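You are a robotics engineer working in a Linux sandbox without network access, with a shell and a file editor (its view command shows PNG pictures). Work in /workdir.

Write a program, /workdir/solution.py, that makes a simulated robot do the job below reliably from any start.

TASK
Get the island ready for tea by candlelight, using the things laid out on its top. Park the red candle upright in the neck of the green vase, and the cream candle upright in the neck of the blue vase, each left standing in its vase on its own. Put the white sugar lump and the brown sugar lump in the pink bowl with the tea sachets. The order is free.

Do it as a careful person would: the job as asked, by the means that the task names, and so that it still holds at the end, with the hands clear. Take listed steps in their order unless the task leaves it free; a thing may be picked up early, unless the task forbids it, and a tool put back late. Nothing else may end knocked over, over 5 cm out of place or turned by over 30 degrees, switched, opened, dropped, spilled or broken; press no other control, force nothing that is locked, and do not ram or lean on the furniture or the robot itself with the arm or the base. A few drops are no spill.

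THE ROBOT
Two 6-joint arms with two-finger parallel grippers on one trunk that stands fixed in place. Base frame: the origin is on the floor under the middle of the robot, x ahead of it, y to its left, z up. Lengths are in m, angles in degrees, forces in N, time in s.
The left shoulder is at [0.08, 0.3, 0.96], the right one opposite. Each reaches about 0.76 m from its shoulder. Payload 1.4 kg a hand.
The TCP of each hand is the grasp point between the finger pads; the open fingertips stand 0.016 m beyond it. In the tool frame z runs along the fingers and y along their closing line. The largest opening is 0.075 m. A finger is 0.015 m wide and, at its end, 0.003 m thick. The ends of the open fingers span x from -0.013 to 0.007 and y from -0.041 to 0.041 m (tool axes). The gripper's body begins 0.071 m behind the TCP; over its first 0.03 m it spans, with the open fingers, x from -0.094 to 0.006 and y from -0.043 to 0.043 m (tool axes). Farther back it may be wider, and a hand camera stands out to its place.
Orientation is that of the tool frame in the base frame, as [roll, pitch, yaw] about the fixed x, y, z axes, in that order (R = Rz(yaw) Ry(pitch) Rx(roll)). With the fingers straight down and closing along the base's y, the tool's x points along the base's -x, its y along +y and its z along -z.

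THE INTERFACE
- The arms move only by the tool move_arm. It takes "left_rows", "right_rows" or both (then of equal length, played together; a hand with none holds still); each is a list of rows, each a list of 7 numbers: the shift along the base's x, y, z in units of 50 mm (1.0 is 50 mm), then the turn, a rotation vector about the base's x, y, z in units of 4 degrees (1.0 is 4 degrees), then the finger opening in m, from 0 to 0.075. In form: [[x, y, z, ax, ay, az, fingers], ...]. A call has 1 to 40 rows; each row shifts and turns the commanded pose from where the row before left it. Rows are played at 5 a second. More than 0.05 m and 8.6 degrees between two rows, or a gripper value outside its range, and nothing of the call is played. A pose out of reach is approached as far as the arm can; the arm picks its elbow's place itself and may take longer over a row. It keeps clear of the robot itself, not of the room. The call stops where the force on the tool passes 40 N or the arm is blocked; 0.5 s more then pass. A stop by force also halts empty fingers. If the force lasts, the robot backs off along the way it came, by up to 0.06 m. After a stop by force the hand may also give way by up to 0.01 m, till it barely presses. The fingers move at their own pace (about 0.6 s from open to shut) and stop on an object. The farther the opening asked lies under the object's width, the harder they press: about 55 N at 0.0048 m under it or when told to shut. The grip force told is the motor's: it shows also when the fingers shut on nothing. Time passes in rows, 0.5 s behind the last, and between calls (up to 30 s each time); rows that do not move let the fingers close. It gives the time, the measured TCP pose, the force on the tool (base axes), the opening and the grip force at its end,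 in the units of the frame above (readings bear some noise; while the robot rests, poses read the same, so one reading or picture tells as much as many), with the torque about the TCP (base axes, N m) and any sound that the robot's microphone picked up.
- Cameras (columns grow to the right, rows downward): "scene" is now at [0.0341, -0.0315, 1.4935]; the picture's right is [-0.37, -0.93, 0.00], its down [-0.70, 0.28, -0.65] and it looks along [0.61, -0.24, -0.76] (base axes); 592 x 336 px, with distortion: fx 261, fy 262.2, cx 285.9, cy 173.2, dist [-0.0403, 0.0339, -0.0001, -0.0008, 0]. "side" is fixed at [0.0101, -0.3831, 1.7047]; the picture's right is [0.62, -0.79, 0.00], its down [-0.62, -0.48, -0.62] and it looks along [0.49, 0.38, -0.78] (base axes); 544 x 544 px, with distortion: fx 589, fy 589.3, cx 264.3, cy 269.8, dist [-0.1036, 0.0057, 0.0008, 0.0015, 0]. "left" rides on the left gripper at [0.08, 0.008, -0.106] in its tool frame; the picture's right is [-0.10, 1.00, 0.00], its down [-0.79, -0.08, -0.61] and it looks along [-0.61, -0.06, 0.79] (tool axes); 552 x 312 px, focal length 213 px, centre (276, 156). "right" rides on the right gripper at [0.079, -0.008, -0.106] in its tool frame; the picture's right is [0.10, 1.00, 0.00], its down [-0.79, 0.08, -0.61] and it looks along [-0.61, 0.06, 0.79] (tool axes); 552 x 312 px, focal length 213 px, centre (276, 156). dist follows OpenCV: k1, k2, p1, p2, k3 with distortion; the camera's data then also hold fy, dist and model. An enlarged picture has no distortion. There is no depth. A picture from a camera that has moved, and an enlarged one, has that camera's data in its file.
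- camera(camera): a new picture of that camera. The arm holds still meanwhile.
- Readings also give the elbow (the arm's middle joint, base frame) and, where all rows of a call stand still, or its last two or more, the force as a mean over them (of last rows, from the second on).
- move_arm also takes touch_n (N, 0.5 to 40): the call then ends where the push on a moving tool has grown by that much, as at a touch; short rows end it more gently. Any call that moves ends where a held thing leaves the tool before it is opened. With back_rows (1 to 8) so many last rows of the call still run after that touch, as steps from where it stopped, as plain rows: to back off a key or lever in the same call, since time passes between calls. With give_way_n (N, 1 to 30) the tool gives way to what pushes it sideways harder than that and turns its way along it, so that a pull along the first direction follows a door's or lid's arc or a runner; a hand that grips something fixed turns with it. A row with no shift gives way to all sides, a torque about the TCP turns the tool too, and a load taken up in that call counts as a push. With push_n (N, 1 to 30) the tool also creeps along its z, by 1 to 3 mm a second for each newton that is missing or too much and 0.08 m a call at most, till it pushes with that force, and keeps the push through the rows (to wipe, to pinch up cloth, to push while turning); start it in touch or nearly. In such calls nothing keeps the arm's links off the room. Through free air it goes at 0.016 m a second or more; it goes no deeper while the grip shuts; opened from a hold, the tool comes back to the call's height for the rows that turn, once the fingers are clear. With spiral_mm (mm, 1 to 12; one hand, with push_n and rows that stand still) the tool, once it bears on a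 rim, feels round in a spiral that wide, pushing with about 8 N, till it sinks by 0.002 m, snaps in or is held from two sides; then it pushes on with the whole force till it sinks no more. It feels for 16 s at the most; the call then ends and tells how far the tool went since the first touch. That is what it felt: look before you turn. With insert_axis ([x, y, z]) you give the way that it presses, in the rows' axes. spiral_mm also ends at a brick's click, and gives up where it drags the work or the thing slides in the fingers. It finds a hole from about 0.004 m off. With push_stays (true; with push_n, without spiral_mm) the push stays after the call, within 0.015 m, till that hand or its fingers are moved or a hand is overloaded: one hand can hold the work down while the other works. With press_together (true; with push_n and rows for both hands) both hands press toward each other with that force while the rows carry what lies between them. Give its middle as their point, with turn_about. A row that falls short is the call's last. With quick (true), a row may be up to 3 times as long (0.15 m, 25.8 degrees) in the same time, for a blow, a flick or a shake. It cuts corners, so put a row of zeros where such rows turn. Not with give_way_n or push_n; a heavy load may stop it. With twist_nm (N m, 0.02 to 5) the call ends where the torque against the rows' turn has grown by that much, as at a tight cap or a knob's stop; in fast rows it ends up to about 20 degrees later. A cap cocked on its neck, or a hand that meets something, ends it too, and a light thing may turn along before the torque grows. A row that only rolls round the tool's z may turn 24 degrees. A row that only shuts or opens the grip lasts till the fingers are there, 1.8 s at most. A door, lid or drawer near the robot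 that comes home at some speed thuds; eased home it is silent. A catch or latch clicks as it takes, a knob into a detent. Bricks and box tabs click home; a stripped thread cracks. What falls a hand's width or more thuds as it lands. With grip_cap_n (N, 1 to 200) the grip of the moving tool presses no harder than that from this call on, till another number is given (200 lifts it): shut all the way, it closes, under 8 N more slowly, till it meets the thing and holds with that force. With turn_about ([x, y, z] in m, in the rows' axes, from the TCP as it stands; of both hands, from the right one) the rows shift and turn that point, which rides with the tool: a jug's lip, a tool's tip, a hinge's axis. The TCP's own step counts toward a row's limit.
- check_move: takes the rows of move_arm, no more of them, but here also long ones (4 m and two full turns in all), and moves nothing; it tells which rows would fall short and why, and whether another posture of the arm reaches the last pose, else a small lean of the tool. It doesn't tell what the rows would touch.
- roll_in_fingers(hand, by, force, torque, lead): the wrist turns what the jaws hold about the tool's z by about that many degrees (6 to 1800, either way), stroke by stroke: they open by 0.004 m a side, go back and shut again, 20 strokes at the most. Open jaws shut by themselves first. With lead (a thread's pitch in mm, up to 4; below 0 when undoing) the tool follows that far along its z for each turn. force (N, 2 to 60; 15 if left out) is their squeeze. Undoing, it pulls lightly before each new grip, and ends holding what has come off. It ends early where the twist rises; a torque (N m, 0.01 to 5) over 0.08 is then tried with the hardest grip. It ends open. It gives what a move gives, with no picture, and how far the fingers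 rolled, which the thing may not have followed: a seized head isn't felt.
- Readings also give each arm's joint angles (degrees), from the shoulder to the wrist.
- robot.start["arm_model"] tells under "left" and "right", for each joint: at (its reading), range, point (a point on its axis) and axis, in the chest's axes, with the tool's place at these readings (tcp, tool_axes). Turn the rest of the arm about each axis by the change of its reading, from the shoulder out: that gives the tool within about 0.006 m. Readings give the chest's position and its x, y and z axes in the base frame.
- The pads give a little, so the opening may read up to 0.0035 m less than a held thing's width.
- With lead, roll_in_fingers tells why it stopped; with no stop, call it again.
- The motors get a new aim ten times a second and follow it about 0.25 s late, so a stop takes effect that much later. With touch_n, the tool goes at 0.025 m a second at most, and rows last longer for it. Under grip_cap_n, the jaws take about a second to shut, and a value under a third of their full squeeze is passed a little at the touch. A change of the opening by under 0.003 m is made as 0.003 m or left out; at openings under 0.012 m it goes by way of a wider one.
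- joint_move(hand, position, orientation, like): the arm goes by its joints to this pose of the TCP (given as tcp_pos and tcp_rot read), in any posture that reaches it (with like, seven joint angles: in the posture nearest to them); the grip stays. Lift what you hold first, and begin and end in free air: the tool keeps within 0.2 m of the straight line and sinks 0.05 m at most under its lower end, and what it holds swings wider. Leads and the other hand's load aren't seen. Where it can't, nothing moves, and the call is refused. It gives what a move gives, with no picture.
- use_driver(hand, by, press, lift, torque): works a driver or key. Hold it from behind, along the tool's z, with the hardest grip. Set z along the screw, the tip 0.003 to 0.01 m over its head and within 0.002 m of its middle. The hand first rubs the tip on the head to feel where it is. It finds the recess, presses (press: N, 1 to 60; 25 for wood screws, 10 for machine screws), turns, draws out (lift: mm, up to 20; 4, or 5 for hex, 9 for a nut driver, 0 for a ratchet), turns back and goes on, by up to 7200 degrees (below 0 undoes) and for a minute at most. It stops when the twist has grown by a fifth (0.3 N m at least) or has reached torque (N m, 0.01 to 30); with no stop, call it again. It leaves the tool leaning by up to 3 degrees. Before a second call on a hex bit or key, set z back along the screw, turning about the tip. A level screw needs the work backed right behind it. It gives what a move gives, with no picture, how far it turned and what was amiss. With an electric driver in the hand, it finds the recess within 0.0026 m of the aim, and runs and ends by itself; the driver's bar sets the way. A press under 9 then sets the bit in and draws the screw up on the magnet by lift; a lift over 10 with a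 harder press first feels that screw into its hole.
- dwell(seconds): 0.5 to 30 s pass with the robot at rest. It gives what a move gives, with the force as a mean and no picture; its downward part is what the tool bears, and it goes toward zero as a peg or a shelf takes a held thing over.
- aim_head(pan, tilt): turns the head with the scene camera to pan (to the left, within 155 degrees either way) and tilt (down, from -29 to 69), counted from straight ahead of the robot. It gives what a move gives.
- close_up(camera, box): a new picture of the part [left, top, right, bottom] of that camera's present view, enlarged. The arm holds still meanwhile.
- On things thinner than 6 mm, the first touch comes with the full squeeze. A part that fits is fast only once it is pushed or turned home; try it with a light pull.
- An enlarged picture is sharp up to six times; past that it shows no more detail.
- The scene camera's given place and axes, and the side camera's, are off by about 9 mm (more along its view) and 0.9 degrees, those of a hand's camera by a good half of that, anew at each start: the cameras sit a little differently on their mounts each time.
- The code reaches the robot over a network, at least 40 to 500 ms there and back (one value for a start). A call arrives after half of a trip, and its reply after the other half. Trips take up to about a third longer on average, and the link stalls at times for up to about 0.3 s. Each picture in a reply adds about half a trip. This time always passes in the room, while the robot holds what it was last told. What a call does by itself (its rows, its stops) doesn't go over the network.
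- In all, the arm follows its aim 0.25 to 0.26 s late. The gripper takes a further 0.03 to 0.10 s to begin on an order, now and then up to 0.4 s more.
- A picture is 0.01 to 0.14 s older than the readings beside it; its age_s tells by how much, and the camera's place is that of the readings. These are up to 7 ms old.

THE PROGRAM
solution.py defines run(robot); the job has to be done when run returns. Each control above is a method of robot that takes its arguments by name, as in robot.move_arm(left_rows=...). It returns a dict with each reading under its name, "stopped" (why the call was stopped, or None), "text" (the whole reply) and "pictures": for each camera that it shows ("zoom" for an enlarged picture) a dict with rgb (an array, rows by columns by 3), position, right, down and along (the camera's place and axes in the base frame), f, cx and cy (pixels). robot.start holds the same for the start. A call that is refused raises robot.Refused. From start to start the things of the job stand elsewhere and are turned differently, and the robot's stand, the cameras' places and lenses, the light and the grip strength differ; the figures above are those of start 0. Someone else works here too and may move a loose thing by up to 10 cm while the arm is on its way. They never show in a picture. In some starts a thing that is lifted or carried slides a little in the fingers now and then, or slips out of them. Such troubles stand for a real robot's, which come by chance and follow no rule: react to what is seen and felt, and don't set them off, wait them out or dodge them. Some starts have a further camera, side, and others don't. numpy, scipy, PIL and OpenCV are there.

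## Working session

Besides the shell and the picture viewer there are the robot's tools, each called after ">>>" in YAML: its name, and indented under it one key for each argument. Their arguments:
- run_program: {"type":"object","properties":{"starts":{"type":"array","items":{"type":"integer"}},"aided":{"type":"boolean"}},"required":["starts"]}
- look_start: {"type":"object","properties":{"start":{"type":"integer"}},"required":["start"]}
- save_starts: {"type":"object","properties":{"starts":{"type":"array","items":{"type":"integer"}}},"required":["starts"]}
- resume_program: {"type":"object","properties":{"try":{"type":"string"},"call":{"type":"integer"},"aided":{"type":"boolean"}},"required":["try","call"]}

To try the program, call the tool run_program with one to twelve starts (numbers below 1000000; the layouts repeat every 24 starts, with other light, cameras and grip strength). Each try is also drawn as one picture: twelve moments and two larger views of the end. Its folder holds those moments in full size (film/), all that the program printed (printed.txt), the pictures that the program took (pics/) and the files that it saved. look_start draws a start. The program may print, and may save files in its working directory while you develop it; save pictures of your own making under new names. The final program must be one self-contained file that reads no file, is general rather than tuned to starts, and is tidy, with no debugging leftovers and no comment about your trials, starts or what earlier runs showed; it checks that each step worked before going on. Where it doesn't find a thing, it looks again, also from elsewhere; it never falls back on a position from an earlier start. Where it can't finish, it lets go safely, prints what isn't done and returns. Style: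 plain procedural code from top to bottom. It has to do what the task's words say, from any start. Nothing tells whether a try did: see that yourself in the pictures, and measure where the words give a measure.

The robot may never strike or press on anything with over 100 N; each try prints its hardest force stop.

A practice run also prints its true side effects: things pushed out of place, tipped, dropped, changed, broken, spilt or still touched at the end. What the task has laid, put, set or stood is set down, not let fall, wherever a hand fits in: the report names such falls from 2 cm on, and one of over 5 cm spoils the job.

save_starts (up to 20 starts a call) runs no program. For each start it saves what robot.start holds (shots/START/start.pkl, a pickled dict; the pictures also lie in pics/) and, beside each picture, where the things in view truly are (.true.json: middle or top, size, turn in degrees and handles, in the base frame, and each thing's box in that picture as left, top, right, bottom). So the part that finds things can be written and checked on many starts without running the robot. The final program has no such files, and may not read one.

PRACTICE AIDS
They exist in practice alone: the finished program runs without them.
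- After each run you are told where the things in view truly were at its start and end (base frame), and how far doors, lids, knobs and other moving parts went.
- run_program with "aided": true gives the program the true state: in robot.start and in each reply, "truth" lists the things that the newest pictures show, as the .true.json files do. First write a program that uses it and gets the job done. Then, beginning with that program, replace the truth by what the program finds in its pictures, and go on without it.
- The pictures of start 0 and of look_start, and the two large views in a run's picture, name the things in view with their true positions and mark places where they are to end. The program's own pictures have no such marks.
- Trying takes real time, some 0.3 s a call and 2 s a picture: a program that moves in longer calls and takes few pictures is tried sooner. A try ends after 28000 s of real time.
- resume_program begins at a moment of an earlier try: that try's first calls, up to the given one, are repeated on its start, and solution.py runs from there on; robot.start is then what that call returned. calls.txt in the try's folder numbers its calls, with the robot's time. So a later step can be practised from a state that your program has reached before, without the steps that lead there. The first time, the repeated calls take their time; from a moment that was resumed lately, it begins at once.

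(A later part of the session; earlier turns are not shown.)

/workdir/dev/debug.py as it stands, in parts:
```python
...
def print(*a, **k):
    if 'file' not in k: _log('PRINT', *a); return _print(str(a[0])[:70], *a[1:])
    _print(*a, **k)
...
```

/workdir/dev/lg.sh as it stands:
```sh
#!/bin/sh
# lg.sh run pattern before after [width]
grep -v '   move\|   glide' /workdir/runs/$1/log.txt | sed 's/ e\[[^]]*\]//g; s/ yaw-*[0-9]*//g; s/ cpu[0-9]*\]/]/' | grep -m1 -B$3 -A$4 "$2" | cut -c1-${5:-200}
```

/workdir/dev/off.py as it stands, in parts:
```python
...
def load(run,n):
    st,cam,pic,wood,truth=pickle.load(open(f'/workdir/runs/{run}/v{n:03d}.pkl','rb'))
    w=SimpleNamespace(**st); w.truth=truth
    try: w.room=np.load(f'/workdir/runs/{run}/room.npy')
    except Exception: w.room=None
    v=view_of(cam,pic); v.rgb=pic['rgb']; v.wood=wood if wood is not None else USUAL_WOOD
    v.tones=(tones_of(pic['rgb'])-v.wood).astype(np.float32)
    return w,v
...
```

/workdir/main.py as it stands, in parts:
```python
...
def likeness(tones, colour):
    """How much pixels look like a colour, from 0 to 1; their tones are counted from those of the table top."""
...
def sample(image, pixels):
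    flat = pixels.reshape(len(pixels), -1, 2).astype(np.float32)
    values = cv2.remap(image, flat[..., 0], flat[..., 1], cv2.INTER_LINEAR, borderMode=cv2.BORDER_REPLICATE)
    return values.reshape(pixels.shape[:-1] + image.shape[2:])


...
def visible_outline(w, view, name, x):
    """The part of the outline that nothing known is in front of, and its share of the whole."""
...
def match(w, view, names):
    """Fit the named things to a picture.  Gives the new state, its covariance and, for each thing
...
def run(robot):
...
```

```bash
cd /workdir && grep -v '   move\|   glide' runs/012_start47/log.txt | sed 's/ cpu[0-9]*\]/]/' | grep -n "" | sed -n '28,100p' | cut -c1-210
```

```text
28:[c37 t60] v21 left f213 blue vase 0.99 e[ 9.8 -5.7]; green vase 0.90 e[ 9.1 -7.2]; pink bowl 0.86 e[11.3 -7.9]; red candle 1.00 e[ 8.2 -6.7 -0.1] yaw-0; cream candle 0.99 e[ 8.3 -6.5  0.1] yaw-0; brown lump 
29:[c37 t60] route left to [-35.  -46.  139.9  23.8   1.6 -31.4] clear [73.6 74.7 78.6 85.4 90.1 89.4 79.  71.9 68.4] min 68 cpu 0.0
30:[c39 t65] v22 left f213 blue vase 1.00 e[10.7 -7. ]; green vase 0.88 e[ 9.2 -8.6]; pink bowl 0.90 e[11.9 -9.8]; red candle 0.97 e[ 8.6 -7.9 -0.1] yaw-0; cream candle 0.76 e[ 8.9 -7.7  0.1] yaw-0; white lump 
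31:[c39 t65] route left to [ 70. -15.  75.  75.   0.   0.] clear [ 67.3  78.  109.6 130.5  83.8  51.1  41.7  46.9  52.7] min 42 cpu 0.0
32:[c40 t72] scene mount [ 2.9 -5.2  3.9 -0.1  0.3  0.4] +- [2.8 2.7 2.3 0.1 0.4 0.4]
33:[c40 t72] left mount [ 1.4 -0.3 13.6 -0.4  0.3  0. ] +- [0.6 0.6 0.4 0.2 0.3 0.2]
34:[c40 t72] left offset [-1.  -0.8  0.4 -2.2 -1.3 -3.6] +- [0.7 0.6 0.5 0.5 0.5 0.5]
35:[c40 t72] right mount [0. 0. 0. 0. 0. 0.] +- [ 4.   4.  10.   0.5  0.5  0.5]
36:[c40 t72] right offset [0. 0. 0. 0. 0. 0.] +- [1.5 1.2 1.5 2.5 2.5 2.5]
37:[c40 t72] >> calibrate right
38:[c40 t72] route right to [  6.4   4.7  93.9  70.5  11.3 -11.4] clear [ 54.2  58.   69.3  85.9 103.  115.2 105.3  83.5  72.6] min 54 cpu 0.0
39:[c43 t79] v23 right f605 right fingers 0.97  
40:[c45 t81] v24 right f605 right fingers 0.98  
41:[c46 t83] route right to [25.1 11.9 70.9 61.  -0.3  0.1] clear [71.8 73.9 80.5 87.1 76.3 76.1 70.8 74.  78.6] min 71 cpu 0.0
42:[c48 t86] v25 right f213 blue vase 0.86 e[11.2 -4.9]; green vase 0.85 e[10.7 -6.6]; pink bowl 1.00 e[12.9 -7.1]; red candle 1.00 e[ 9.6 -6.1 -0.2] yaw-0; cream candle 1.00 e[ 9.6 -5.8  0.2] yaw-0; white lump
43:[c48 t86] route right to [ 10.3 -19.4 127.9  15.5 -23.7 -65.2] clear [72.4 71.1 68.  64.6 64.9 63.  63.4 68.1 71.2] min 63 cpu 1.5
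44:[c50 t92] v26 right f213 blue vase 0.85 e[10.6 -5.4]; green vase 0.95 e[ 9.4 -7. ]; pink bowl 0.47 e[11.8 -7.8]; red candle 0.99 e[ 8.8 -6.5 -0.3] yaw-0; cream candle 0.59 e[ 8.8 -6.   0.2] yaw-0; brown lump
45:[c50 t92] route right to [43.4  8.  80.9 55.5 27.  -0.6] clear [70.4 69.4 67.9 69.5 76.9 90.3 97.8 90.1 85.6] min 68 cpu 0.0
46:[c52 t97] v27 right f213 blue vase 0.93 e[10.6 -5.4]; green vase 0.93 e[ 9.2 -7.1]; pink bowl 0.97 e[11.8 -8.1]; red candle 1.00 e[ 8.6 -6.5 -0.3] yaw-0; cream candle 0.96 e[ 8.7 -5.9  0.2] yaw-0; white lump
47:[c52 t97] route right to [ 24.7 -13.9 112.5  31.8   1.4  65.2] clear [ 85.8  87.6  92.6  99.5 107.  111.4 106.6 104.9 104.7] min 86 cpu 0.0
48:[c54 t103] v28 right f213 blue vase 0.96 e[10.8 -5.5]; green vase 0.99 e[ 9.2 -7.4]; pink bowl 0.98 e[12.1 -8.5]; red candle 0.98 e[ 8.7 -6.7 -0.4] yaw-0; cream candle 1.00 e[ 8.8 -6.1  0.2] yaw-0; brown lum
49:[c54 t103] route right to [-70. -15.  75.  75.   0.   0.] clear [103.2 113.9  95.1  98.   89.9  75.1  63.2  56.3  53.6] min 53 cpu 0.0
50:[c55 t109] scene mount [ 1.3 -5.1  3.2 -0.1  0.3  0.4] +- [2.3 2.2 1.7 0.1 0.3 0.3]
51:[c55 t109] left mount [ 1.5 -0.3 13.6 -0.5  0.3  0. ] +- [0.6 0.6 0.4 0.2 0.3 0.2]
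52:[c55 t109] left offset [-0.8 -1.   0.5 -2.1 -1.1 -3.4] +- [0.5 0.5 0.5 0.5 0.5 0.4]
53:[c55 t109] right mount [-1.1 -6.1 -5.9 -0.2  0.3 -0.3] +- [0.6 0.6 0.5 0.2 0.2 0.2]
54:[c55 t109] right offset [-1.5 -0.2 -0.1 -0.2 -1.1  1. ] +- [0.5 0.6 0.6 0.4 0.4 0.4]
55:[c55 t109] >> fetch
56:[c56 t109] v29 scene f604 blue vase 0.88 at [561.   84.4 909.9]; green vase 0.91 at [ 559.3 -207.5  910.1]; pink bowl 0.96 e[12.3 -8.7]; red candle 1.00 e[ 8.8 -6.7 -0.4] yaw-0; cream candle 0.99 e[ 9.  -6.2
57:[c56 t109] plan_pick white lump 0.23 right [ 0.   6.9 11.3] q[ 42.  47.  54.  51. -26. -39.] cpu 0.5
58:[c56 t109] >> pick right white lump
59:[c57 t112] route right to [ 40.7  46.   42.8  63.5 -27.1 -40.9] clear [ 52.6  62.5  90.9 127.9 119.4  67.5 102.1  46.8  49. ] min 46 cpu 1.4
60:[c60 t123] v30 scene f604 green vase 1.00 e[ 9.3 -7.5]; pink bowl 1.00 e[12.3 -8.8]; red candle 1.00 e[ 8.9 -6.7 -0.4] yaw-0; cream candle 1.00 e[ 9.1 -6.2  0.2] yaw-0; white lump 1.00 e[10.4 -4.9 -0.1] yaw-
61:[c61 t123] v31 right f213 blue vase 0.81 e[11.7 -4.2]; white lump 0.72 e[10.8 -3.9 -0.1] yaw-2 
62:[c62 t123] v32 right f481 white lump 0.68 e[10.7 -3.9 -0.1] yaw-1 
63:[c68 t132] v33 right f604 white lump 0.58 e[10.7 -4.  -0.1] yaw-1 
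64:[c71 t136] v34 right f685  MISSED white lump 0.39
65:[c71 t136] PRINT setback: the white lump is not where it was
66:[c73 t142] >> find white lump
67:[c75 t142] find white lump in v35 True [(36, 0.92), (36, 0.97), (36, 0.97)] e[11.  -4.1 -0. ] yaw-0
68:[c75 t142] >> fetch
69:[c76 t142] v37 scene f604 green vase 1.00 e[10.6 -6.1]; pink bowl 0.97 e[13.2 -6.9]; red candle 1.00 e[10.  -5.5 -0.4] yaw-0; cream candle 1.00 e[10.  -5.   0.2] yaw-0; white lump 1.00 e[11. -4. -0.] yaw-0 
70:[c76 t142] plan_pick white lump 0.22 right [ 6.9 -0.  11.3] q[ 42.  49.  51.  52. -27. -41.] cpu 0.5
71:[c76 t142] >> pick right white lump
72:[c77 t145] route right to [ 40.6  47.8  39.6  65.7 -27.8 -42.4] clear [36.  36.4 37.6 39.5 41.7 44.1 46.2 47.8 48.7] min 36 cpu 0.0
73:[c79 t146] v38 scene f604 green vase 1.00 e[10.6 -6. ]; pink bowl 0.93 e[13.2 -6.9]; red candle 1.00 e[10.  -5.5 -0.4] yaw-0; cream candle 1.00 e[10.  -5.   0.2] yaw-0; white lump 1.00 e[11.1 -3.9 -0. ] yaw-
74:[c80 t146] v39 right f213 blue vase 0.92 e[12.4 -3.4]; white lump 0.72 e[11.3 -3.1  0. ] yaw-1 
75:[c81 t146] v40 right f456 white lump 0.78 e[11.2 -3.2  0. ] yaw-1 
76:[c86 t154] v41 right f580 white lump 0.60 e[11.2 -3.3  0. ] yaw-1 
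77:[c90 t159] v42 right f677  MISSED white lump 0.41
78:[c90 t159] PRINT setback: the white lump is not where it was
79:[c92 t164] >> find white lump
80:[c94 t164] find white lump in v43 True [(44, 0.95), (44, 0.68), (44, 0.95)] e[11.4 -3.4 -0. ] yaw-1
81:[c94 t164] >> fetch
82:[c95 t164] v45 scene f604 green vase 1.00 e[11.2 -5.3]; pink bowl 0.92 e[13.7 -6. ]; red candle 1.00 e[10.5 -4.8 -0.4] yaw-0; cream candle 1.00 e[10.5 -4.2  0.2] yaw-0; white lump 1.00 e[11.4 -3.3 -0. ] yaw-
83:[c95 t164] plan_pick white lump 0.26 right [ 0.   6.9 11.3] q[ 42.  48.  52.  52. -27. -40.] cpu 0.5
84:[c95 t164] >> pick right white lump
85:[c97 t167] v46 scene f604 green vase 1.00 e[11.2 -5.2]; pink bowl 0.98 e[13.6 -6. ]; red candle 1.00 e[10.5 -4.7 -0.4] yaw-0; cream candle 1.00 e[10.5 -4.2  0.2] yaw-0; white lump 1.00 e[11.4 -3.2 -0. ] yaw-
86:[c98 t167] v47 right f213 blue vase 0.95 e[12.5 -3.2]; white lump 0.72 e[11.4 -3.1  0. ] yaw-1 
87:[c99 t167] v48 right f477 white lump 0.75 e[11.4 -3.2 -0. ] yaw-1 
88:[c103 t174] v49 right f601 white lump 0.56 e[11.3 -3.3 -0. ] yaw-1 
89:[c108 t180] v50 right f673  MISSED white lump 0.41
90:[c108 t180] PRINT setback: the white lump is not where it was
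91:[c110 t185] >> find white lump
92:[c112 t185] find white lump in v51 True [(52, 0.97), (52, 0.69), (52, 0.95)] e[11.5 -3.3 -0. ] yaw-1
93:[c112 t185] >> fetch
94:[c113 t185] v53 scene f604 green vase 1.00 e[11.5 -5.1]; pink bowl 0.98 e[13.7 -5.7]; red candle 1.00 e[10.7 -4.6 -0.4] yaw-0; cream candle 1.00 e[10.6 -4.1  0.2] yaw-0; white lump 1.00 e[11.4 -3.2 -0. ] yaw
95:[c113 t185] plan_pick white lump 0.27 right [ 0.   6.9 11.3] q[ 42.  48.  52.  52. -27. -40.] cpu 0.5
96:[c113 t185] >> pick right white lump
97:[c115 t188] v54 scene f604 green vase 1.00 e[11.5 -5. ]; pink bowl 0.94 e[13.6 -5.6]; red candle 1.00 e[10.8 -4.6 -0.4] yaw-0; cream candle 1.00 e[10.6 -4.1  0.2] yaw-0; white lump 1.00 e[11.4 -3.1 -0. ] yaw
98:[c116 t188] v55 right f213 blue vase 0.96 e[12.5 -3.1]; white lump 0.68 e[11.4 -3.1 -0. ] yaw-1 
99:[c117 t188] v56 right f471 white lump 0.72 e[11.4 -3.1 -0. ] yaw-1 
100:[c121 t195] v57 right f577 white lump 0.56 e[11.3 -3.2 -0. ] yaw-1 
```

```bash
cd /workdir && cat dev/mont.py; mkdir -p /tmp/v; python dev/mont.py /tmp/v/a.png 2 runs/012_start47/v031_right.jpg runs/012_start47/v032_right.jpg runs/012_start47/v033_right.jpg runs/012_start47/v034_right.jpg; grep -B3 "not where" runs/012_start39/log.txt | grep MISSED | cut -c1-100
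```

```text
#!/usr/bin/env python3
"""mont.py out cols scale files..."""
import sys,cv2,numpy as np,os
out,cols,sc=sys.argv[1],int(sys.argv[2]),float(sys.argv[3])
ims=[]
for f in sys.argv[4:]:
    im=cv2.imread(f)
    if sc!=1: im=cv2.resize(im,None,fx=sc,fy=sc,interpolation=cv2.INTER_CUBIC if sc>1 else cv2.INTER_AREA)
    cv2.putText(im,os.path.basename(f)[:-4],(3,13),0,0.45,(0,255,255),1)
    ims.append(im)
H=max(i.shape[0] for i in ims);W=max(i.shape[1] for i in ims)
rows=(len(ims)+cols-1)//cols
m=np.zeros((rows*H,cols*W,3),np.uint8)
for k,i in enumerate(ims): m[k//cols*H:k//cols*H+i.shape[0],k%cols*W:k%cols*W+i.shape[1]]=i
cv2.imwrite(out,m)
[c65 t146 cpu15] v34 right f677  MISSED white lump 0.43
[c81 t166 cpu17] v42 right f693  MISSED white lump 0.36
[c99 t190 cpu18] v50 right f714  MISSED white lump 0.45Traceback (most recent call last):
  File "/workdir/dev/mont.py", line 4, in <module>
    out,cols,sc=sys.argv[1],int(sys.argv[2]),float(sys.argv[3])
                                             ~~~~~^^^^^^^^^^^^^
ValueError: could not convert string to float: 'runs/012_start47/v031_right.jpg'
```

```bash
cd /workdir && python dev/mont.py /tmp/v/a.png 2 1.3 runs/012_start47/v032_right.jpg runs/012_start47/v034_right.jpg runs/012_start39/v032_right.jpg runs/012_start39/v034_right.jpg
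```

```text
(no output)
```

View /tmp/v/a.png

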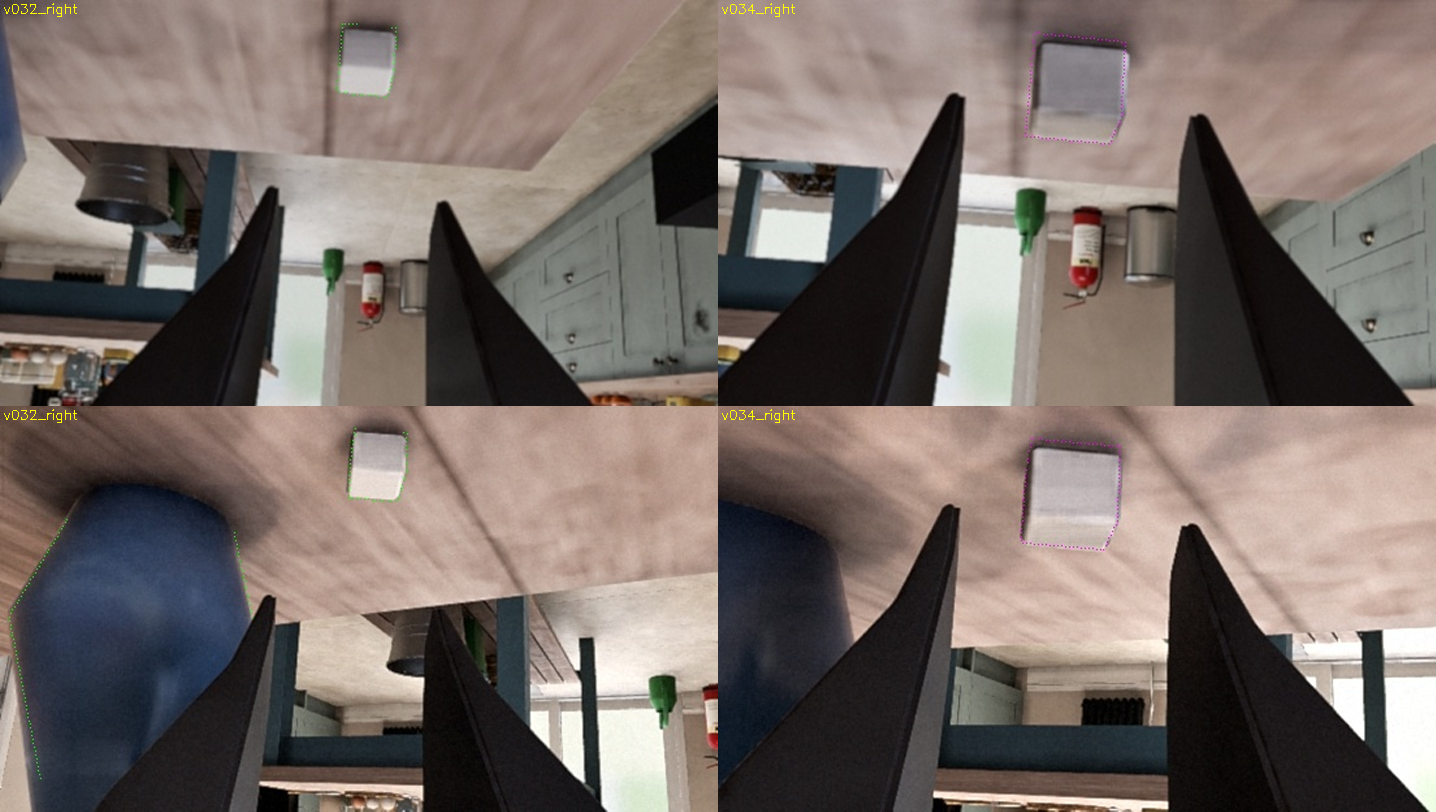

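```bash
cd /workdir && cat dev/off.py | head -60; cat dev/lumps.py | head -60
```

```text
"""offline helpers: load a saved picture with the belief before it"""
import sys,pickle,numpy as np,cv2
sys.path.insert(0,'/workdir')
import main as M
from main import *
np.set_printoptions(precision=3,suppress=True,linewidth=200)
def load(run,n):
    st,cam,pic,wood,truth=pickle.load(open(f'/workdir/runs/{run}/v{n:03d}.pkl','rb'))
    w=SimpleNamespace(**st); w.truth=truth
    try: w.room=np.load(f'/workdir/runs/{run}/room.npy')
    except Exception: w.room=None
    v=view_of(cam,pic); v.rgb=pic['rgb']; v.wood=wood if wood is not None else USUAL_WOOD
    v.tones=(tones_of(pic['rgb'])-v.wood).astype(np.float32)
    return w,v
def overlay(w,v,names,x,sc=2,reach=3):
    im=cv2.resize(v.rgb[...,::-1].copy(),None,fx=sc,fy=sc,interpolation=cv2.INTER_CUBIC)
    for name in names:
        local,px,nm,_=visible_outline(w,v,name,x)
        if len(px)<2: continue
        off,sh=find_edges(w,v,name,px,nm,reach); found=sh>0; black=sh>0.06
        for p,n,o,f,b in zip(px,nm,off,found,black):
            cv2.circle(im,tuple(((p+.5)*sc).astype(int)),1,(0,255,0) if b else (255,255,0) if f else (255,0,255),-1)
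            if f: cv2.circle(im,tuple(((p+n*o+.5)*sc).astype(int)),0,(0,0,255),-1)
    return im
def likeim(v,colour,sc=2):
    return cv2.cvtColor(cv2.resize((likeness(v.tones,colour)*255).astype(np.uint8),None,fx=sc,fy=sc),cv2.COLOR_GRAY2BGR)
from off import *
import re,glob
np.set_printoptions(precision=0)
def tr(w,key):
    T=w.truth['things'] if isinstance(w.truth,dict) else w.truth
    c=[t for t in T if t['name']==key and 'centre' in t]; return np.array(c[0]['centre']) if c else np.full(3,np.nan)
for d in sorted(glob.glob(f'../runs/{sys.argv[1]}*')):
    r=d.split('/')[-1]; L=open(d+'/log.txt').read().splitlines(); way=None
    for i,l in enumerate(L):
        if 'plan_bowl' in l: way=l.split('plan_bowl')[1]
        if '>> put_in_bowl' in l:
            name=' '.join(l.split()[-2:]); key='sugar lump' if name[0]=='w' else 'brown sugar lump'
            j=next(k for k in range(i,len(L)) if '>> find' in L[k] or 'PRINT' in L[k])
            vs=[int(m.group(1)) for x in L[i:j] if (m:=re.search(r'\] v(\d+) ',x))]
            g=[x for x in L[i:j] if 'glide asked' in x]
            out=''
            for n in vs[-2:]:
                w,v=load(r,n)
                if name in w.turned:
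                    e=(tr(w,key)-place_of(w,name))-(np.r_[tr(w,'tea bowl')[:2],.91]-place_of(w,'pink bowl')); 
                    if e[0]==e[0]: out=f'true-est {e*1000}'
            k=next((k for k in range(j,len(L)) if 'AT GOAL' in L[k]),j); n=[int(m.group(1)) for x in L[j:k] if (m:=re.search(r'\] v(\d+) ',x))]
            w,v=load(r,n[-1]) if n else (w,v)
            print(r[4:],name[0],way,out,'miss',re.search(r'miss (\[.*?\])',g[-2]).group(1) if len(g)>1 else '','end',(tr(w,key)-np.r_[tr(w,'tea bowl')[:2],.91])*1000)
```

```bash
cd /workdir/dev && cat > qstat.py <<'E'
import re,glob,sys,collections,numpy as np
Q=collections.defaultdict(list)
for pre in sys.argv[1:]:
  for d in sorted(glob.glob(f'../runs/{pre}*')):
    for l in open(d+'/log.txt'):
        m=re.search(r'\] v(\d+) (\w+) f(\d+) (.*)',l)
        if not m: continue
        rest=m.group(4); seen,_,miss=rest.partition('MISSED')
        for part,flag in ((seen,0),(miss,1)):
            for n,q in re.findall(r'(\w+ (?:vase|bowl|candle|lump|fingers)) (-?\d\.\d\d)',part):
                Q[(n,'head' if m.group(2)=='scene' else 'hand')].append((float(q),flag,d.split('/')[-1].replace('_start',':'),int(m.group(1))))
for k in sorted(Q):
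    v=sorted(Q[k]); q=np.array([a[0] for a in v])
    print(k,len(v),'missed',sum(a[1] for a in v),'p2/10/50',np.percentile(q,[2,10,50]).round(2),' '.join(f"{a[2]}v{a[3]}={a[0]}" for a in v if a[1])[:400])
E
python qstat.py 012
cat > tone.py <<'E'
from off import *
import glob,re
name=sys.argv[1]
for pre in sys.argv[2:]:
  for d in sorted(glob.glob(f'../runs/{pre}*')):
    r=d.split('/')[-1]; out=[]
    for l in open(d+'/log.txt'):
        m=re.search(r'\] v(\d+) (left|right) f(\d+) .*'+name,l)
        if m and int(m.group(3))>400:
            w,v=load(r,int(m.group(1)))
            if name not in w.turned or w.holder[name]: continue
            x,cov,q=match(w,v,[name]); loc,px,nm,_=visible_outline(w,v,name,x)
            if len(px)<10: continue
            t=sample(v.tones,(px-5*nm)[:,None])[:,0]; out.append(t)
    if out:
        t=np.concatenate(out); print(r,len(out),np.percentile(t,[3,25,50,97],axis=0).T.round(2).tolist())
E
python tone.py "white lump" 011 012
```

```text
('blue vase', 'hand') 174 missed 1 p2/10/50 [0.52 0.76 0.93] 012:26v76=0.11
('blue vase', 'head') 253 missed 0 p2/10/50 [0.79 0.85 0.88] 
('brown lump', 'hand') 68 missed 2 p2/10/50 [0.38 0.71 0.94] 012:44v20=0.0 012:44v19=0.3
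('brown lump', 'head') 32 missed 0 p2/10/50 [0.91 0.93 1.  ] 
('cream candle', 'hand') 271 missed 8 p2/10/50 [0.03 0.65 0.96] 012:30v21=0.0 012:30v22=0.0 012:30v25=0.0 012:30v26=0.0 012:30v27=0.0 012:30v28=0.0 012:30v20=0.07 012:30v19=0.11
('cream candle', 'head') 244 missed 2 p2/10/50 [0.68 0.97 1.  ] 012:30v29=0.0 012:30v30=0.0
('green vase', 'hand') 208 missed 2 p2/10/50 [0.46 0.6  0.88] 012:37v123=0.43 012:26v114=0.44
('green vase', 'head') 274 missed 0 p2/10/50 [0.78 0.83 0.9 ] 
('left fingers', 'hand') 16 missed 0 p2/10/50 [0.69 0.82 0.95] 
('pink bowl', 'hand') 188 missed 0 p2/10/50 [0.56 0.65 0.96] 
('pink bowl', 'head') 279 missed 0 p2/10/50 [0.9  0.92 0.97] 
('red candle', 'hand') 256 missed 0 p2/10/50 [0.82 0.94 1.  ] 
('red candle', 'head') 229 missed 4 p2/10/50 [0.89 0.98 1.  ] 012:44v54=0.0 012:44v55=0.0 012:47v86=0.0 012:47v87=0.0
('right fingers', 'hand') 16 missed 0 p2/10/50 [0.97 0.99 1.  ] 
('white lump', 'hand') 98 missed 13 p2/10/50 [0.13 0.41 0.84] 012:39v26=0.08 012:37v25=0.1 012:26v25=0.13 012:37v26=0.15 012:47v58=0.25 012:39v42=0.36 012:47v34=0.39 012:37v27=0.4 012:44v25=0.4 012:47v42=0.41 012:47v50=0.41 012:39v34=0.43 012:39v50=0.45
('white lump', 'head') 32 missed 0 p2/10/50 [0.94 0.96 1.  ] 
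011_start10 3 [[-0.17, -0.15, -0.14, -0.02], [0.04, 0.05, 0.08, 0.13], [-0.59, 0.14, 0.25, 0.45]]
011_start13 3 [[-0.2, -0.18, -0.18, -0.12], [0.06, 0.08, 0.1, 0.13], [0.03, 0.28, 0.38, 0.55]]
011_start19 3 [[-0.16, -0.15, -0.14, -0.04], [0.01, 0.05, 0.06, 0.09], [-0.23, 0.18, 0.31, 0.51]]
011_start21 3 [[-0.15, -0.14, -0.13, -0.03], [0.01, 0.02, 0.05, 0.1], [-0.21, 0.14, 0.24, 0.47]]
011_start22 3 [[-0.17, -0.15, -0.14, -0.03], [0.04, 0.06, 0.09, 0.13], [-0.61, 0.11, 0.21, 0.43]]
011_start3 3 [[-0.16, -0.15, -0.15, -0.09], [0.04, 0.06, 0.09, 0.11], [0.02, 0.23, 0.3, 0.46]]
011_start5 3 [[-0.17, -0.16, -0.16, -0.09], [0.06, 0.07, 0.08, 0.11], [-0.24, 0.25, 0.32, 0.45]]
011_start9 3 [[-0.15, -0.14, -0.13, -0.08], [0.03, 0.04, 0.08, 0.1], [-0.36, 0.14, 0.3, 0.43]]
012_start26 3 [[-0.19, -0.17, -0.16, -0.03], [0.03, 0.06, 0.09, 0.12], [-0.04, 0.22, 0.36, 0.57]]
012_start28 3 [[-0.18, -0.16, -0.15, -0.04], [0.04, 0.06, 0.09, 0.12], [-0.21, 0.25, 0.39, 0.6]]
012_start30 3 [[-0.17, -0.16, -0.15, -0.08], [0.04, 0.06, 0.1, 0.12], [-0.26, 0.2, 0.29, 0.53]]
012_start31 3 [[-0.16, -0.16, -0.15, -0.08], [0.0, 0.05, 0.1, 0.12], [0.11, 0.28, 0.33, 0.54]]
012_start37 3 [[-0.19, -0.18, -0.17, -0.13], [0.06, 0.07, 0.09, 0.12], [0.05, 0.32, 0.39, 0.5]]
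012_start39 12 [[-0.13, -0.1, -0.09, 0.04], [-0.01, 0.03, 0.05, 0.09], [-0.9, -0.12, 0.07, 0.33]]
012_start44 3 [[-0.13, -0.12, -0.12, -0.01], [0.04, 0.05, 0.06, 0.11], [-0.76, 0.07, 0.18, 0.39]]
012_start47 15 [[-0.12, -0.11, -0.09, 0.01], [-0.0, 0.05, 0.06, 0.1], [-1.03, -0.41, 0.02, 0.37]]
```

```bash
cd /workdir && grep -v '   move\|   glide' runs/012_start30/log.txt | sed 's/ cpu[0-9]*\]/]/' | grep "cream candle" | head -8 | cut -c1-330;  grep -v '   move\|   glide' runs/012_start30/log.txt | grep -A8 "cream candle moved" | cut -c1-200;  echo; sh dev/lg.sh 012_start26 "AT GOAL cream" 16 25 220
```

```text
[c18 t28] >> find cream candle
[c20 t28] find cream candle in v11 True [(12, 0.99), (12, 0.84)] e[1.6 2.4 0. ] yaw-0
[c32 t56] v19 left f213 blue vase 1.00 e[ 1.6 -0.3]; green vase 0.93 e[ 0.8 -0.1]; pink bowl 0.88 e[ 3.2 -1.8]; red candle 1.00 e[ 1.3 -0.3 -0. ] yaw-0; white lump 1.00 e[ 2.9  0.5 -0.1] yaw-0; brown lump 0.80 e[ 0.7  0.2 -0. ] yaw-2 MISSED cream candle 0.11
[c34 t64] v20 left f213 blue vase 0.88 e[-0.5 -1.1]; green vase 0.97 e[-0.5 -1.3]; pink bowl 0.99 e[ 1.  -1.7]; red candle 0.97 e[-1. -1. -0.] yaw-0; white lump 1.00 e[-0.2 -0.3 -0. ] yaw-0 MISSED cream candle 0.07
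[c36 t69] v21 left f213 blue vase 0.98 e[ 0.4 -1.7]; green vase 0.98 e[ 0.9 -2. ]; pink bowl 0.96 e[ 2.  -2.3]; red candle 1.00 e[-0.1 -1.9 -0.1] yaw0; brown lump 0.85 e[ 0.2 -1.6 -0. ] yaw-2 MISSED cream candle 0.00
[c38 t74] v22 left f213 blue vase 0.96 e[ 0.8 -1.3]; green vase 0.95 e[ 1.4 -1.7]; pink bowl 0.96 e[ 2.5 -1.9]; red candle 1.00 e[ 0.3 -1.6 -0.1] yaw0; white lump 0.82 e[ 0.8 -1.  -0.1] yaw-0 MISSED cream candle 0.00
[c47 t104] v25 right f213 blue vase 0.81 e[ 1. -1.]; green vase 0.82 e[ 1.9 -1.5]; pink bowl 0.84 e[ 3.  -1.5]; red candle 1.00 e[ 0.5 -1.5 -0.1] yaw0; white lump 0.62 e[ 0.8 -0.9 -0.1] yaw-0 MISSED cream candle 0.00
[c49 t109] v26 right f213 blue vase 0.85 e[ 0.8 -0.9]; green vase 0.79 e[ 1.  -1.4]; pink bowl 0.86 e[ 2.5 -1.8]; red candle 0.99 e[-0.1 -1.2 -0.1] yaw0; white lump 0.47 e[ 0.7 -0.5 -0.1] yaw-0 MISSED cream candle 0.00
[c56 t127 cpu13] PRINT setback: the cream candle moved
[c56 t127 cpu13] >> find cream candle
[c57 t127 cpu13] v31 scene f896 blue vase 0.85 at [550.2  36.9 910. ] 
[c58 t127 cpu13] v32 scene f885 blue vase 0.86 at [550.2  36.9 910. ] 
[c59 t127 cpu13] v33 scene f857 blue vase 0.86 at [550.2  36.9 910. ] 
[c60 t127 cpu13] v34 scene f905 blue vase 0.84 at [550.3  36.9 910. ] 
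[c61 t127 cpu13] v35 scene f950 blue vase 0.85 at [550.3  36.9 910. ] 
[c61 t127 cpu13] AT GOAL cream candle False 
[c63 t127 cpu14] find cream candle in v36 True [(37, 0.97), (37, 0.83)] e[ 0.6 -3.7  0. ] yaw-1

[c262 t549] v120 right f666 blue vase 0.82; cream candle 0.74 tilt est89.7 true90 
[c263 t549] v121 scene f589 blue vase 0.95; green vase 0.89; pink bowl 0.98; red candle 1.00 tilt est88.8 true90; cream candle 0.79 tilt est89.7 true90 
[c266 t556] v122 right f724 blue vase 0.76; cream candle 0.76 tilt est89.7 true90 
[c267 t556] v123 scene f656 blue vase 0.95; green vase 0.91; pink bowl 0.99; red candle 1.00 tilt est88.9 true90; cream candle 0.93 tilt est89.7 true90 
[c269 t560] v124 right f822 blue vase 0.78; cream candle 0.76 tilt est89.5 true90 
[c270 t560] v125 scene f771 blue vase 0.95; green vase 0.98; pink bowl 0.98; red candle 1.00 tilt est88.9 true90; cream candle 0.96 tilt est89.5 true90 
[c274 t568] v126 right f990 blue vase 0.69; cream candle 0.67 tilt est89.8 true91 
[c275 t568] v127 scene f957 blue vase 0.93; pink bowl 1.00 
[c278 t577] >> find cream candle
[c278 t577] route left to [ 70. -15.  75.  75.   0.   0.] clear [ 44.9  41.5  53.8 109.   98.4  84.3  70.1  59.4  53.9] min 41 cpu 0.0
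[c279 t583] route right to [-70. -15.  75.  75.   0.   0.] clear [ 72.8 108.2 183.8 189.8 179.4 149.7 109.7  74.4  55.3] min 53 cpu 0.0
[c282 t594] v128 scene f968 blue vase 0.94 at [605.3 388.  909.8] 
[c283 t594] v129 scene f978 blue vase 0.90 at [605.3 388.  909.7] 
[c284 t594] v130 scene f936 blue vase 0.93 at [605.3 388.  909.7] 
[c285 t594] v131 scene f957 blue vase 0.91 at [605.3 388.  909.7] 
[c286 t594] v132 scene f1001 blue vase 0.92 at [605.3 388.  909.7] 
[c286 t594] AT GOAL cream candle False 
[c287 t594] find cream candle in v133 False [] 
[c288 t594] find cream candle in v134 False [] 
[c289 t594] find cream candle in v135 False [] 
[c290 t594] find cream candle in v136 False [] 
[c291 t594] find cream candle in v137 False [] 
[c292 t594] find cream candle in v138 False [] 
[c293 t594] find cream candle in v139 False [] 
[c294 t594] find cream candle in v140 False [] 
[c294 t594] route left to [-16.1  15.2  85.9  42.6 -33.8 111.1] clear [ 54.1  59.6  75.4  97.8 118.6 130.   67.9  44.9  73.3] min 41 cpu 0.0
[c296 t608] v141 left f213 blue vase 0.55; pink bowl 0.95 
[c296 t608] find cream candle in v141 False [] 
[c296 t608] route left to [ 70. -15.  75.  75.   0.   0.] clear [ 74.6  62.   50.1 118.6 123.3 105.9  83.4  64.4  54.4] min 46 cpu 0.0
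[c297 t617] route left to [-18.4 -34.3 128.   51.7 -25.7 110.7] clear [ 56.7  54.7  50.7  50.6  61.5  84.6 112.9 127.2 120.2] min 50 cpu 0.0
[c300 t627] v142 left f213 green vase 1.00; pink bowl 0.97 
[c300 t627] find cream candle in v142 False [] 
[c300 t627] route left to [ 70. -15.  75.  75.   0.   0.] clear [120.9 125.8 124.5  96.7  69.5  52.1  47.2  49.9  53. ] min 47 cpu 0.0
[c302 t638] route left to [  41.5   40.5   44.8   60.9   26.7 -109. ] clear [ 54.4  63.2  88.3 126.  169.6 190.5 168.1 149.8 138.7] min 54 cpu 0.0
[c304 t644] v143 left f213  
[c304 t644] find cream candle in v143 False [] 
[c304 t644] route left to [ 70. -15.  75.  75.   0.   0.] clear [140.4 146.9 162.1 182.9 185.6 142.4 101.7  70.9  55. ] min 53 cpu 0.0
[c305 t652] route left to [  66.3   26.9   66.7   79.7   36.5 -100.9] clear [ 56.7  63.3  82.3 111.6 147.  165.3 150.4 139.9 134.3] min 57 cpu 0.0
[c307 t658] v144 left f213  
[c307 t658] find cream candle in v144 False [] 
[c307 t658] route left to [ 70. -15.  75.  75.   0.   0.] clear [135.1 138.3 146.9 159.8 160.7 123.8  91.   66.9  54.6] min 53 cpu 0.0
[c308 t665] route left to [-16.7  29.7  45.8  68.7  -0.4  46.7] clear [ 54.4  61.8  82.9 111.7 137.5 123.2  70.2  97.5  76. ] min 54 cpu 0.0
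```

```bash
cd /workdir && python dev/mont.py /tmp/v/a.png 2 1.3 runs/012_start26/v125_scene.jpg runs/012_start26/v127_scene.jpg runs/012_start26/v128_scene.jpg runs/012_start26/v076_*.jpg
```

```text
(no output)
```

View /tmp/v/a.png

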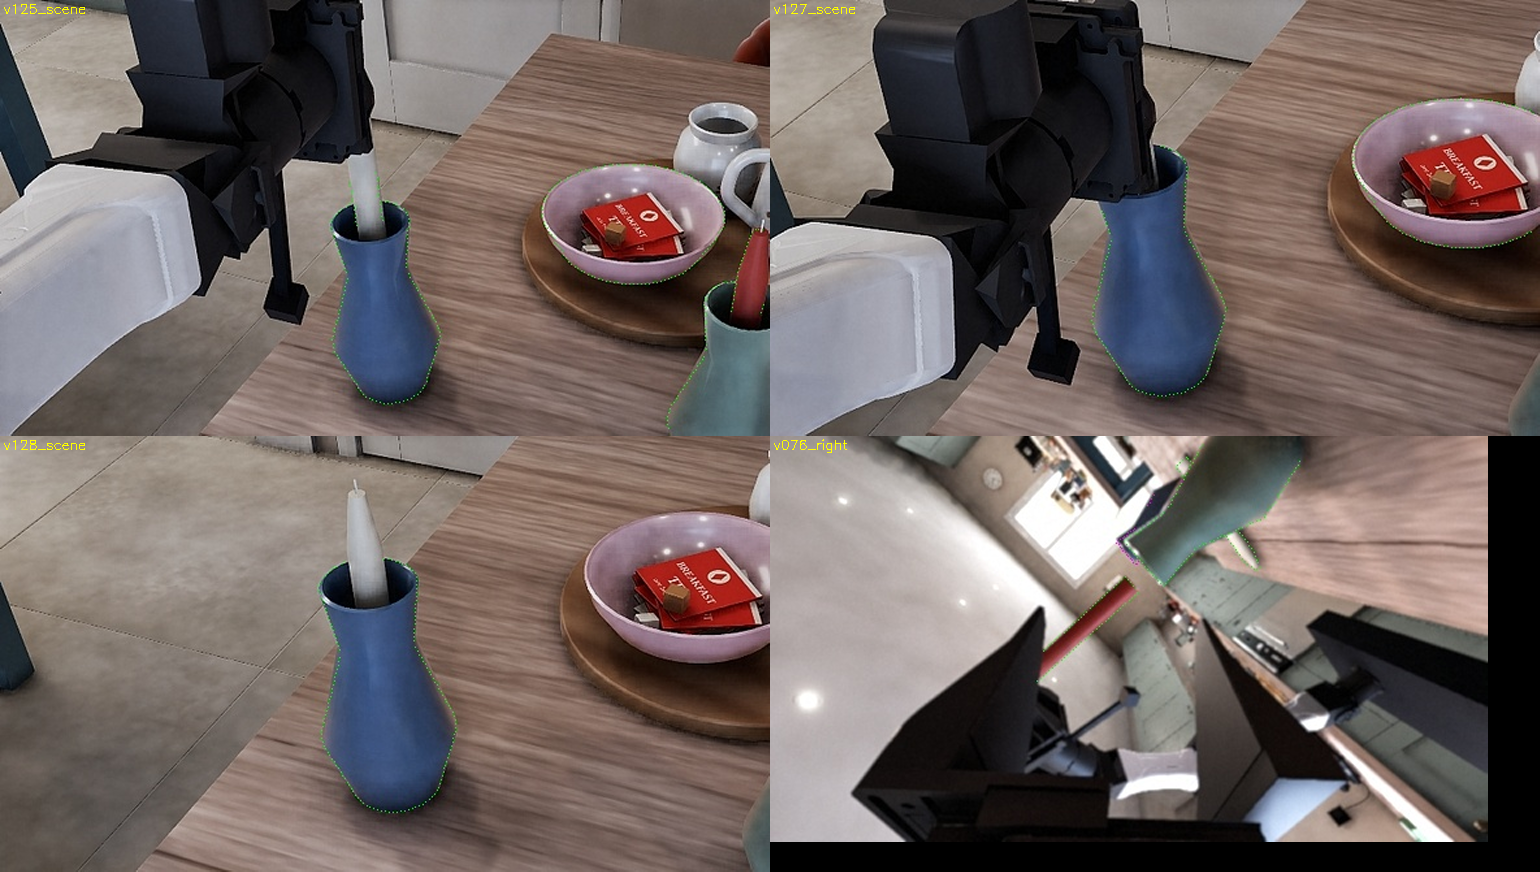

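```bash
cd /workdir/dev && python lumps.py 012; python lumps.py 011
```

```text
start26 w  left [-30.3   9.5  80.7] [ -3.8  17.2 -15.3] 0.14 true-est [0. 1. 0.] miss [-0.9  0.1 -0.2] end [-42.  25.  45.]
start26 b  left [-25.1   3.7  82. ] [-15.7  15.4  19.8] 0.08 true-est [-1. -3.  1.] miss [-0.3  1.9 -0.6] end [-27.   8.  63.]
start28 w  right [-24.5   5.5  72.5] [23.8 22.1 -6.8] 0.01 true-est [ 3. -3.  1.] miss [-0.3  0.  -5.3] end [-21.   1.  62.]
start28 b  right [-14.5 -27.5  76.6] [-3.7 21.4 16.9] 0.08 true-est [1. 2. 1.] miss [ 0.8 -0.6 -1.5] end [-22. -28.  59.]
start30 w  right [-21.4   5.6  73.1] [22.5 22.4 -5.8] 0.00 true-est [ 0. -5. -1.] miss [-0.4 -0.9 -5.7] end [-19.  -2.  62.]
start30 b  right [-38.5  10.4  72.1] [ 4.7 26.1  5.5] 0.04 true-est [-1.  3. -0.] miss [-0.1 -0.5 -0.5] end [-45.  24.  47.]
start31 w  right [-24.    5.2  72.3] [23.1 21.5 -7.3] 0.02 true-est [ 1.  3. -0.] miss [ 0.9 -1.8 -0.6] end [-18.   3.  62.]
start31 b  right [-19.2 -27.3  76.1] [12.8 23.3 -3.3] 0.01 true-est [ 3. -4. -0.] miss [0.7 0.2 1.8] end [-21. -37.  57.]
start37 w  left [-33.3   8.4  78.1] [ 1.5 20.2 -6.3] 0.05 true-est [-1.  1.  0.] miss [ 0.8 -0.5  0.2] end [-39.   4.  62.]
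start37 b  left [-23.5 -24.8  80.7] [  9.3  16.1 -22.7] 0.11 true-est [-2. -1.  0.] miss [ 1.2 -0.  -6.4] end [-34. -37.  42.]
start39 w  right [-29.6   3.1  77.2] [20.9 19.  -9.7] 0.03 true-est [1. 0. 1.] miss [-0.5 -0.9 -2. ] end [-27.  -1.  61.]
start39 b  right [-21.5 -29.2  75.7] [ 8.5 19.9 -8.7] 0.07 true-est [2. 0. 2.] miss [ 0.5  0.3 -2.2] end [-34. -34.  40.]
start44 w  right [-27.4   3.   76.1] [21.1 20.  -9.4] 0.01 true-est [ 3. -3.  1.] miss [ 0.8  0.3 -0.6] end [-23.   0.  62.]
start44 b  right [-42.5  13.1  81.1] [29.9 22.6 -0.2] 0.02 true-est [3. 0. 1.] miss [-1.   1.   3.2] end [-43.  27.  43.]
start47 w  right [-33.5   2.8  79.8] [ 20.9  18.2 -10.5] 0.03 true-est [7. 2. 3.] miss [-0.9 -0.4  2.2] end [-26.   2.  62.]
start47 b  right [-23.5 -29.2  75.9] [  8.7  17.2 -12.5] 0.06 true-est [ 6. -1.  3.] miss [ 0.6 -1.2 -0.3] end [-16. -35.  58.]
start10 w  right [-10.5  11.   74.4] [ 16.3  20.2 -15.1] 0.14 true-est [1. 4. 0.] miss [-0.6 -1.9  1. ] end [-3. 10. 63.]
start10 b  right [ -8.7 -18.9  75. ] [13.8 22.3 -3.8] 0.19 true-est [ 2. -2. -3.] miss [ 1.  -1.  -1.7] end [ -8. -22.  62.]
start13 w  left [-24.2  13.3  81.8] [-13.5  15.9  17.6] 0.46 true-est [ 1. -2.  1.] miss [ 0.4  0.9 -1.1] end [-42.  29.  42.]
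start13 b  left [-36.8  -8.3  75.4] [-2.4 20.2 -0.9] 0.52 true-est [ 3.  1. -0.] miss [-0.  -1.7 -0.6] end [-43. -26.  43.]
start19 w  left [-0.7 15.  73.8] [-1. 25. -0.] 0.05 true-est [-2.  2. -0.] miss [-0.3  0.5  0.5] end [-5. 16. 65.]
start19 b  left [ -5.2 -13.6  74.1] [-17.   24.5  -1.6] 0.12 true-est [-1.  2.  1.] miss [-0.6 -0.1 -0.9] end [ -8. -15.  63.]
start21 w  left [-0.9 14.8 75.4] [ 2.8 26.4 -0.4] 0.08 true-est [ 5. -3.  2.] miss [-1.2  0.6 -0.4] end [-1. 12. 65.]
start21 b  left [  1.  -14.9  71.1] [ 7.4 26.8  0.5] 0.02 true-est [ 3. -1.  2.] miss [-1.3  1.1 -0.5] end [  5. -15.  61.]
start22 w  right [-26.    5.5  78.2] [ 21.4  16.5 -16.3] 0.37 true-est [-1.  2.  1.] miss [ 0.9 -0.4 -0.1] end [-21.   5.  62.]
start22 b  right [-34.2 -21.2  76.2] [14.6 21.6 -3.7] 0.54 true-est [0. 0. 1.] miss [ 1.3 -0.3 -0.4] end [-39. -28.  44.]
start3 w  right [-11.3   7.5  75.5] [ 21.1  17.8 -17.6] 0.20 true-est [-5. -2. -1.] miss [ 0.5 -0.7 -0.6] end [-11.   1.  62.]
start3 b  right [-12.2 -30.5  78.5] [  7.4  19.3 -15.1] 0.34 true-est [-2. -1.  1.] miss [ 1.2 -0.6  1.2] end [-31. -45.  48.]
start5 w  right [-9.6 10.9 76. ] [ 20.2  18.4 -20.3] 0.17 true-est [-0.  1.  2.] miss [-0.  -1.6  0.3] end [-2.  6. 63.]
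start5 b  right [ -9.6 -21.8  73.5] [ 12.6  20.6 -11.4] 0.20 true-est [ 3. -4.  1.] miss [-1.4 -1.3 -7.4] end [-12. -33.  58.]
start9 w  right [-11.2   7.5  75.1] [ 19.7  17.9 -17.6] 0.20 true-est [-2. -1.  0.] miss [ 0.3  0.1 -0.2] end [-7.  1. 62.]
start9 b  right [ -7.6 -30.1  78. ] [  9.8  19.  -15.4] 0.30 true-est [-2. -1.  1.] miss [-0.8  1.4 -1. ] end [-13. -43.  56.]
```

```bash
cd /workdir/dev && cat > sach.py <<'E'
from off import *
import re,subprocess
ims=[]
L=subprocess.run('python lumps.py 010; python lumps.py 011; python lumps.py 012'+''.join('; python lumps.py '+a for a in sys.argv[1:]),shell=True,capture_output=True,text=True).stdout.splitlines()
for r in ('012_start28','012_start44','012_start37'):
    w,v=load(r,40); t=w.bowl_before
    m=cv2.morphologyEx((likeness(t,'red')>0.5).astype(np.uint8),cv2.MORPH_CLOSE,np.ones((11,11)))
    g=np.nan_to_num(np.clip(128+80*t[...,2],0,255)).astype(np.uint8); im=cv2.cvtColor(g,cv2.COLOR_GRAY2BGR); im[m>0,2]=220
    im=cv2.resize(im,None,fx=3,fy=3,interpolation=cv2.INTER_NEAREST)
    for l in L:
        b=[np.array(x.replace('-',' -').split(),float) for x in re.findall(r'\[(.*?)\]',l)]
        if len(b)<5 or not np.isfinite(b[-1]).all(): continue
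        p=b[0][:2]+b[2][:2]; P=lambda p:(int((p[1]+110)*3),int((p[0]+110)*3))
        c=(0,255,0) if b[-1][2]>55 else (255,0,0)
        cv2.circle(im,P(p),3,c,-1); cv2.line(im,P(p),P(b[-1]),c,1)
    ims.append(im[::-1,::-1][80:-60,90:-90])
cv2.imwrite('/tmp/v/a.png',np.hstack(ims))
E
python sach.py
```

```text
(no output)
```

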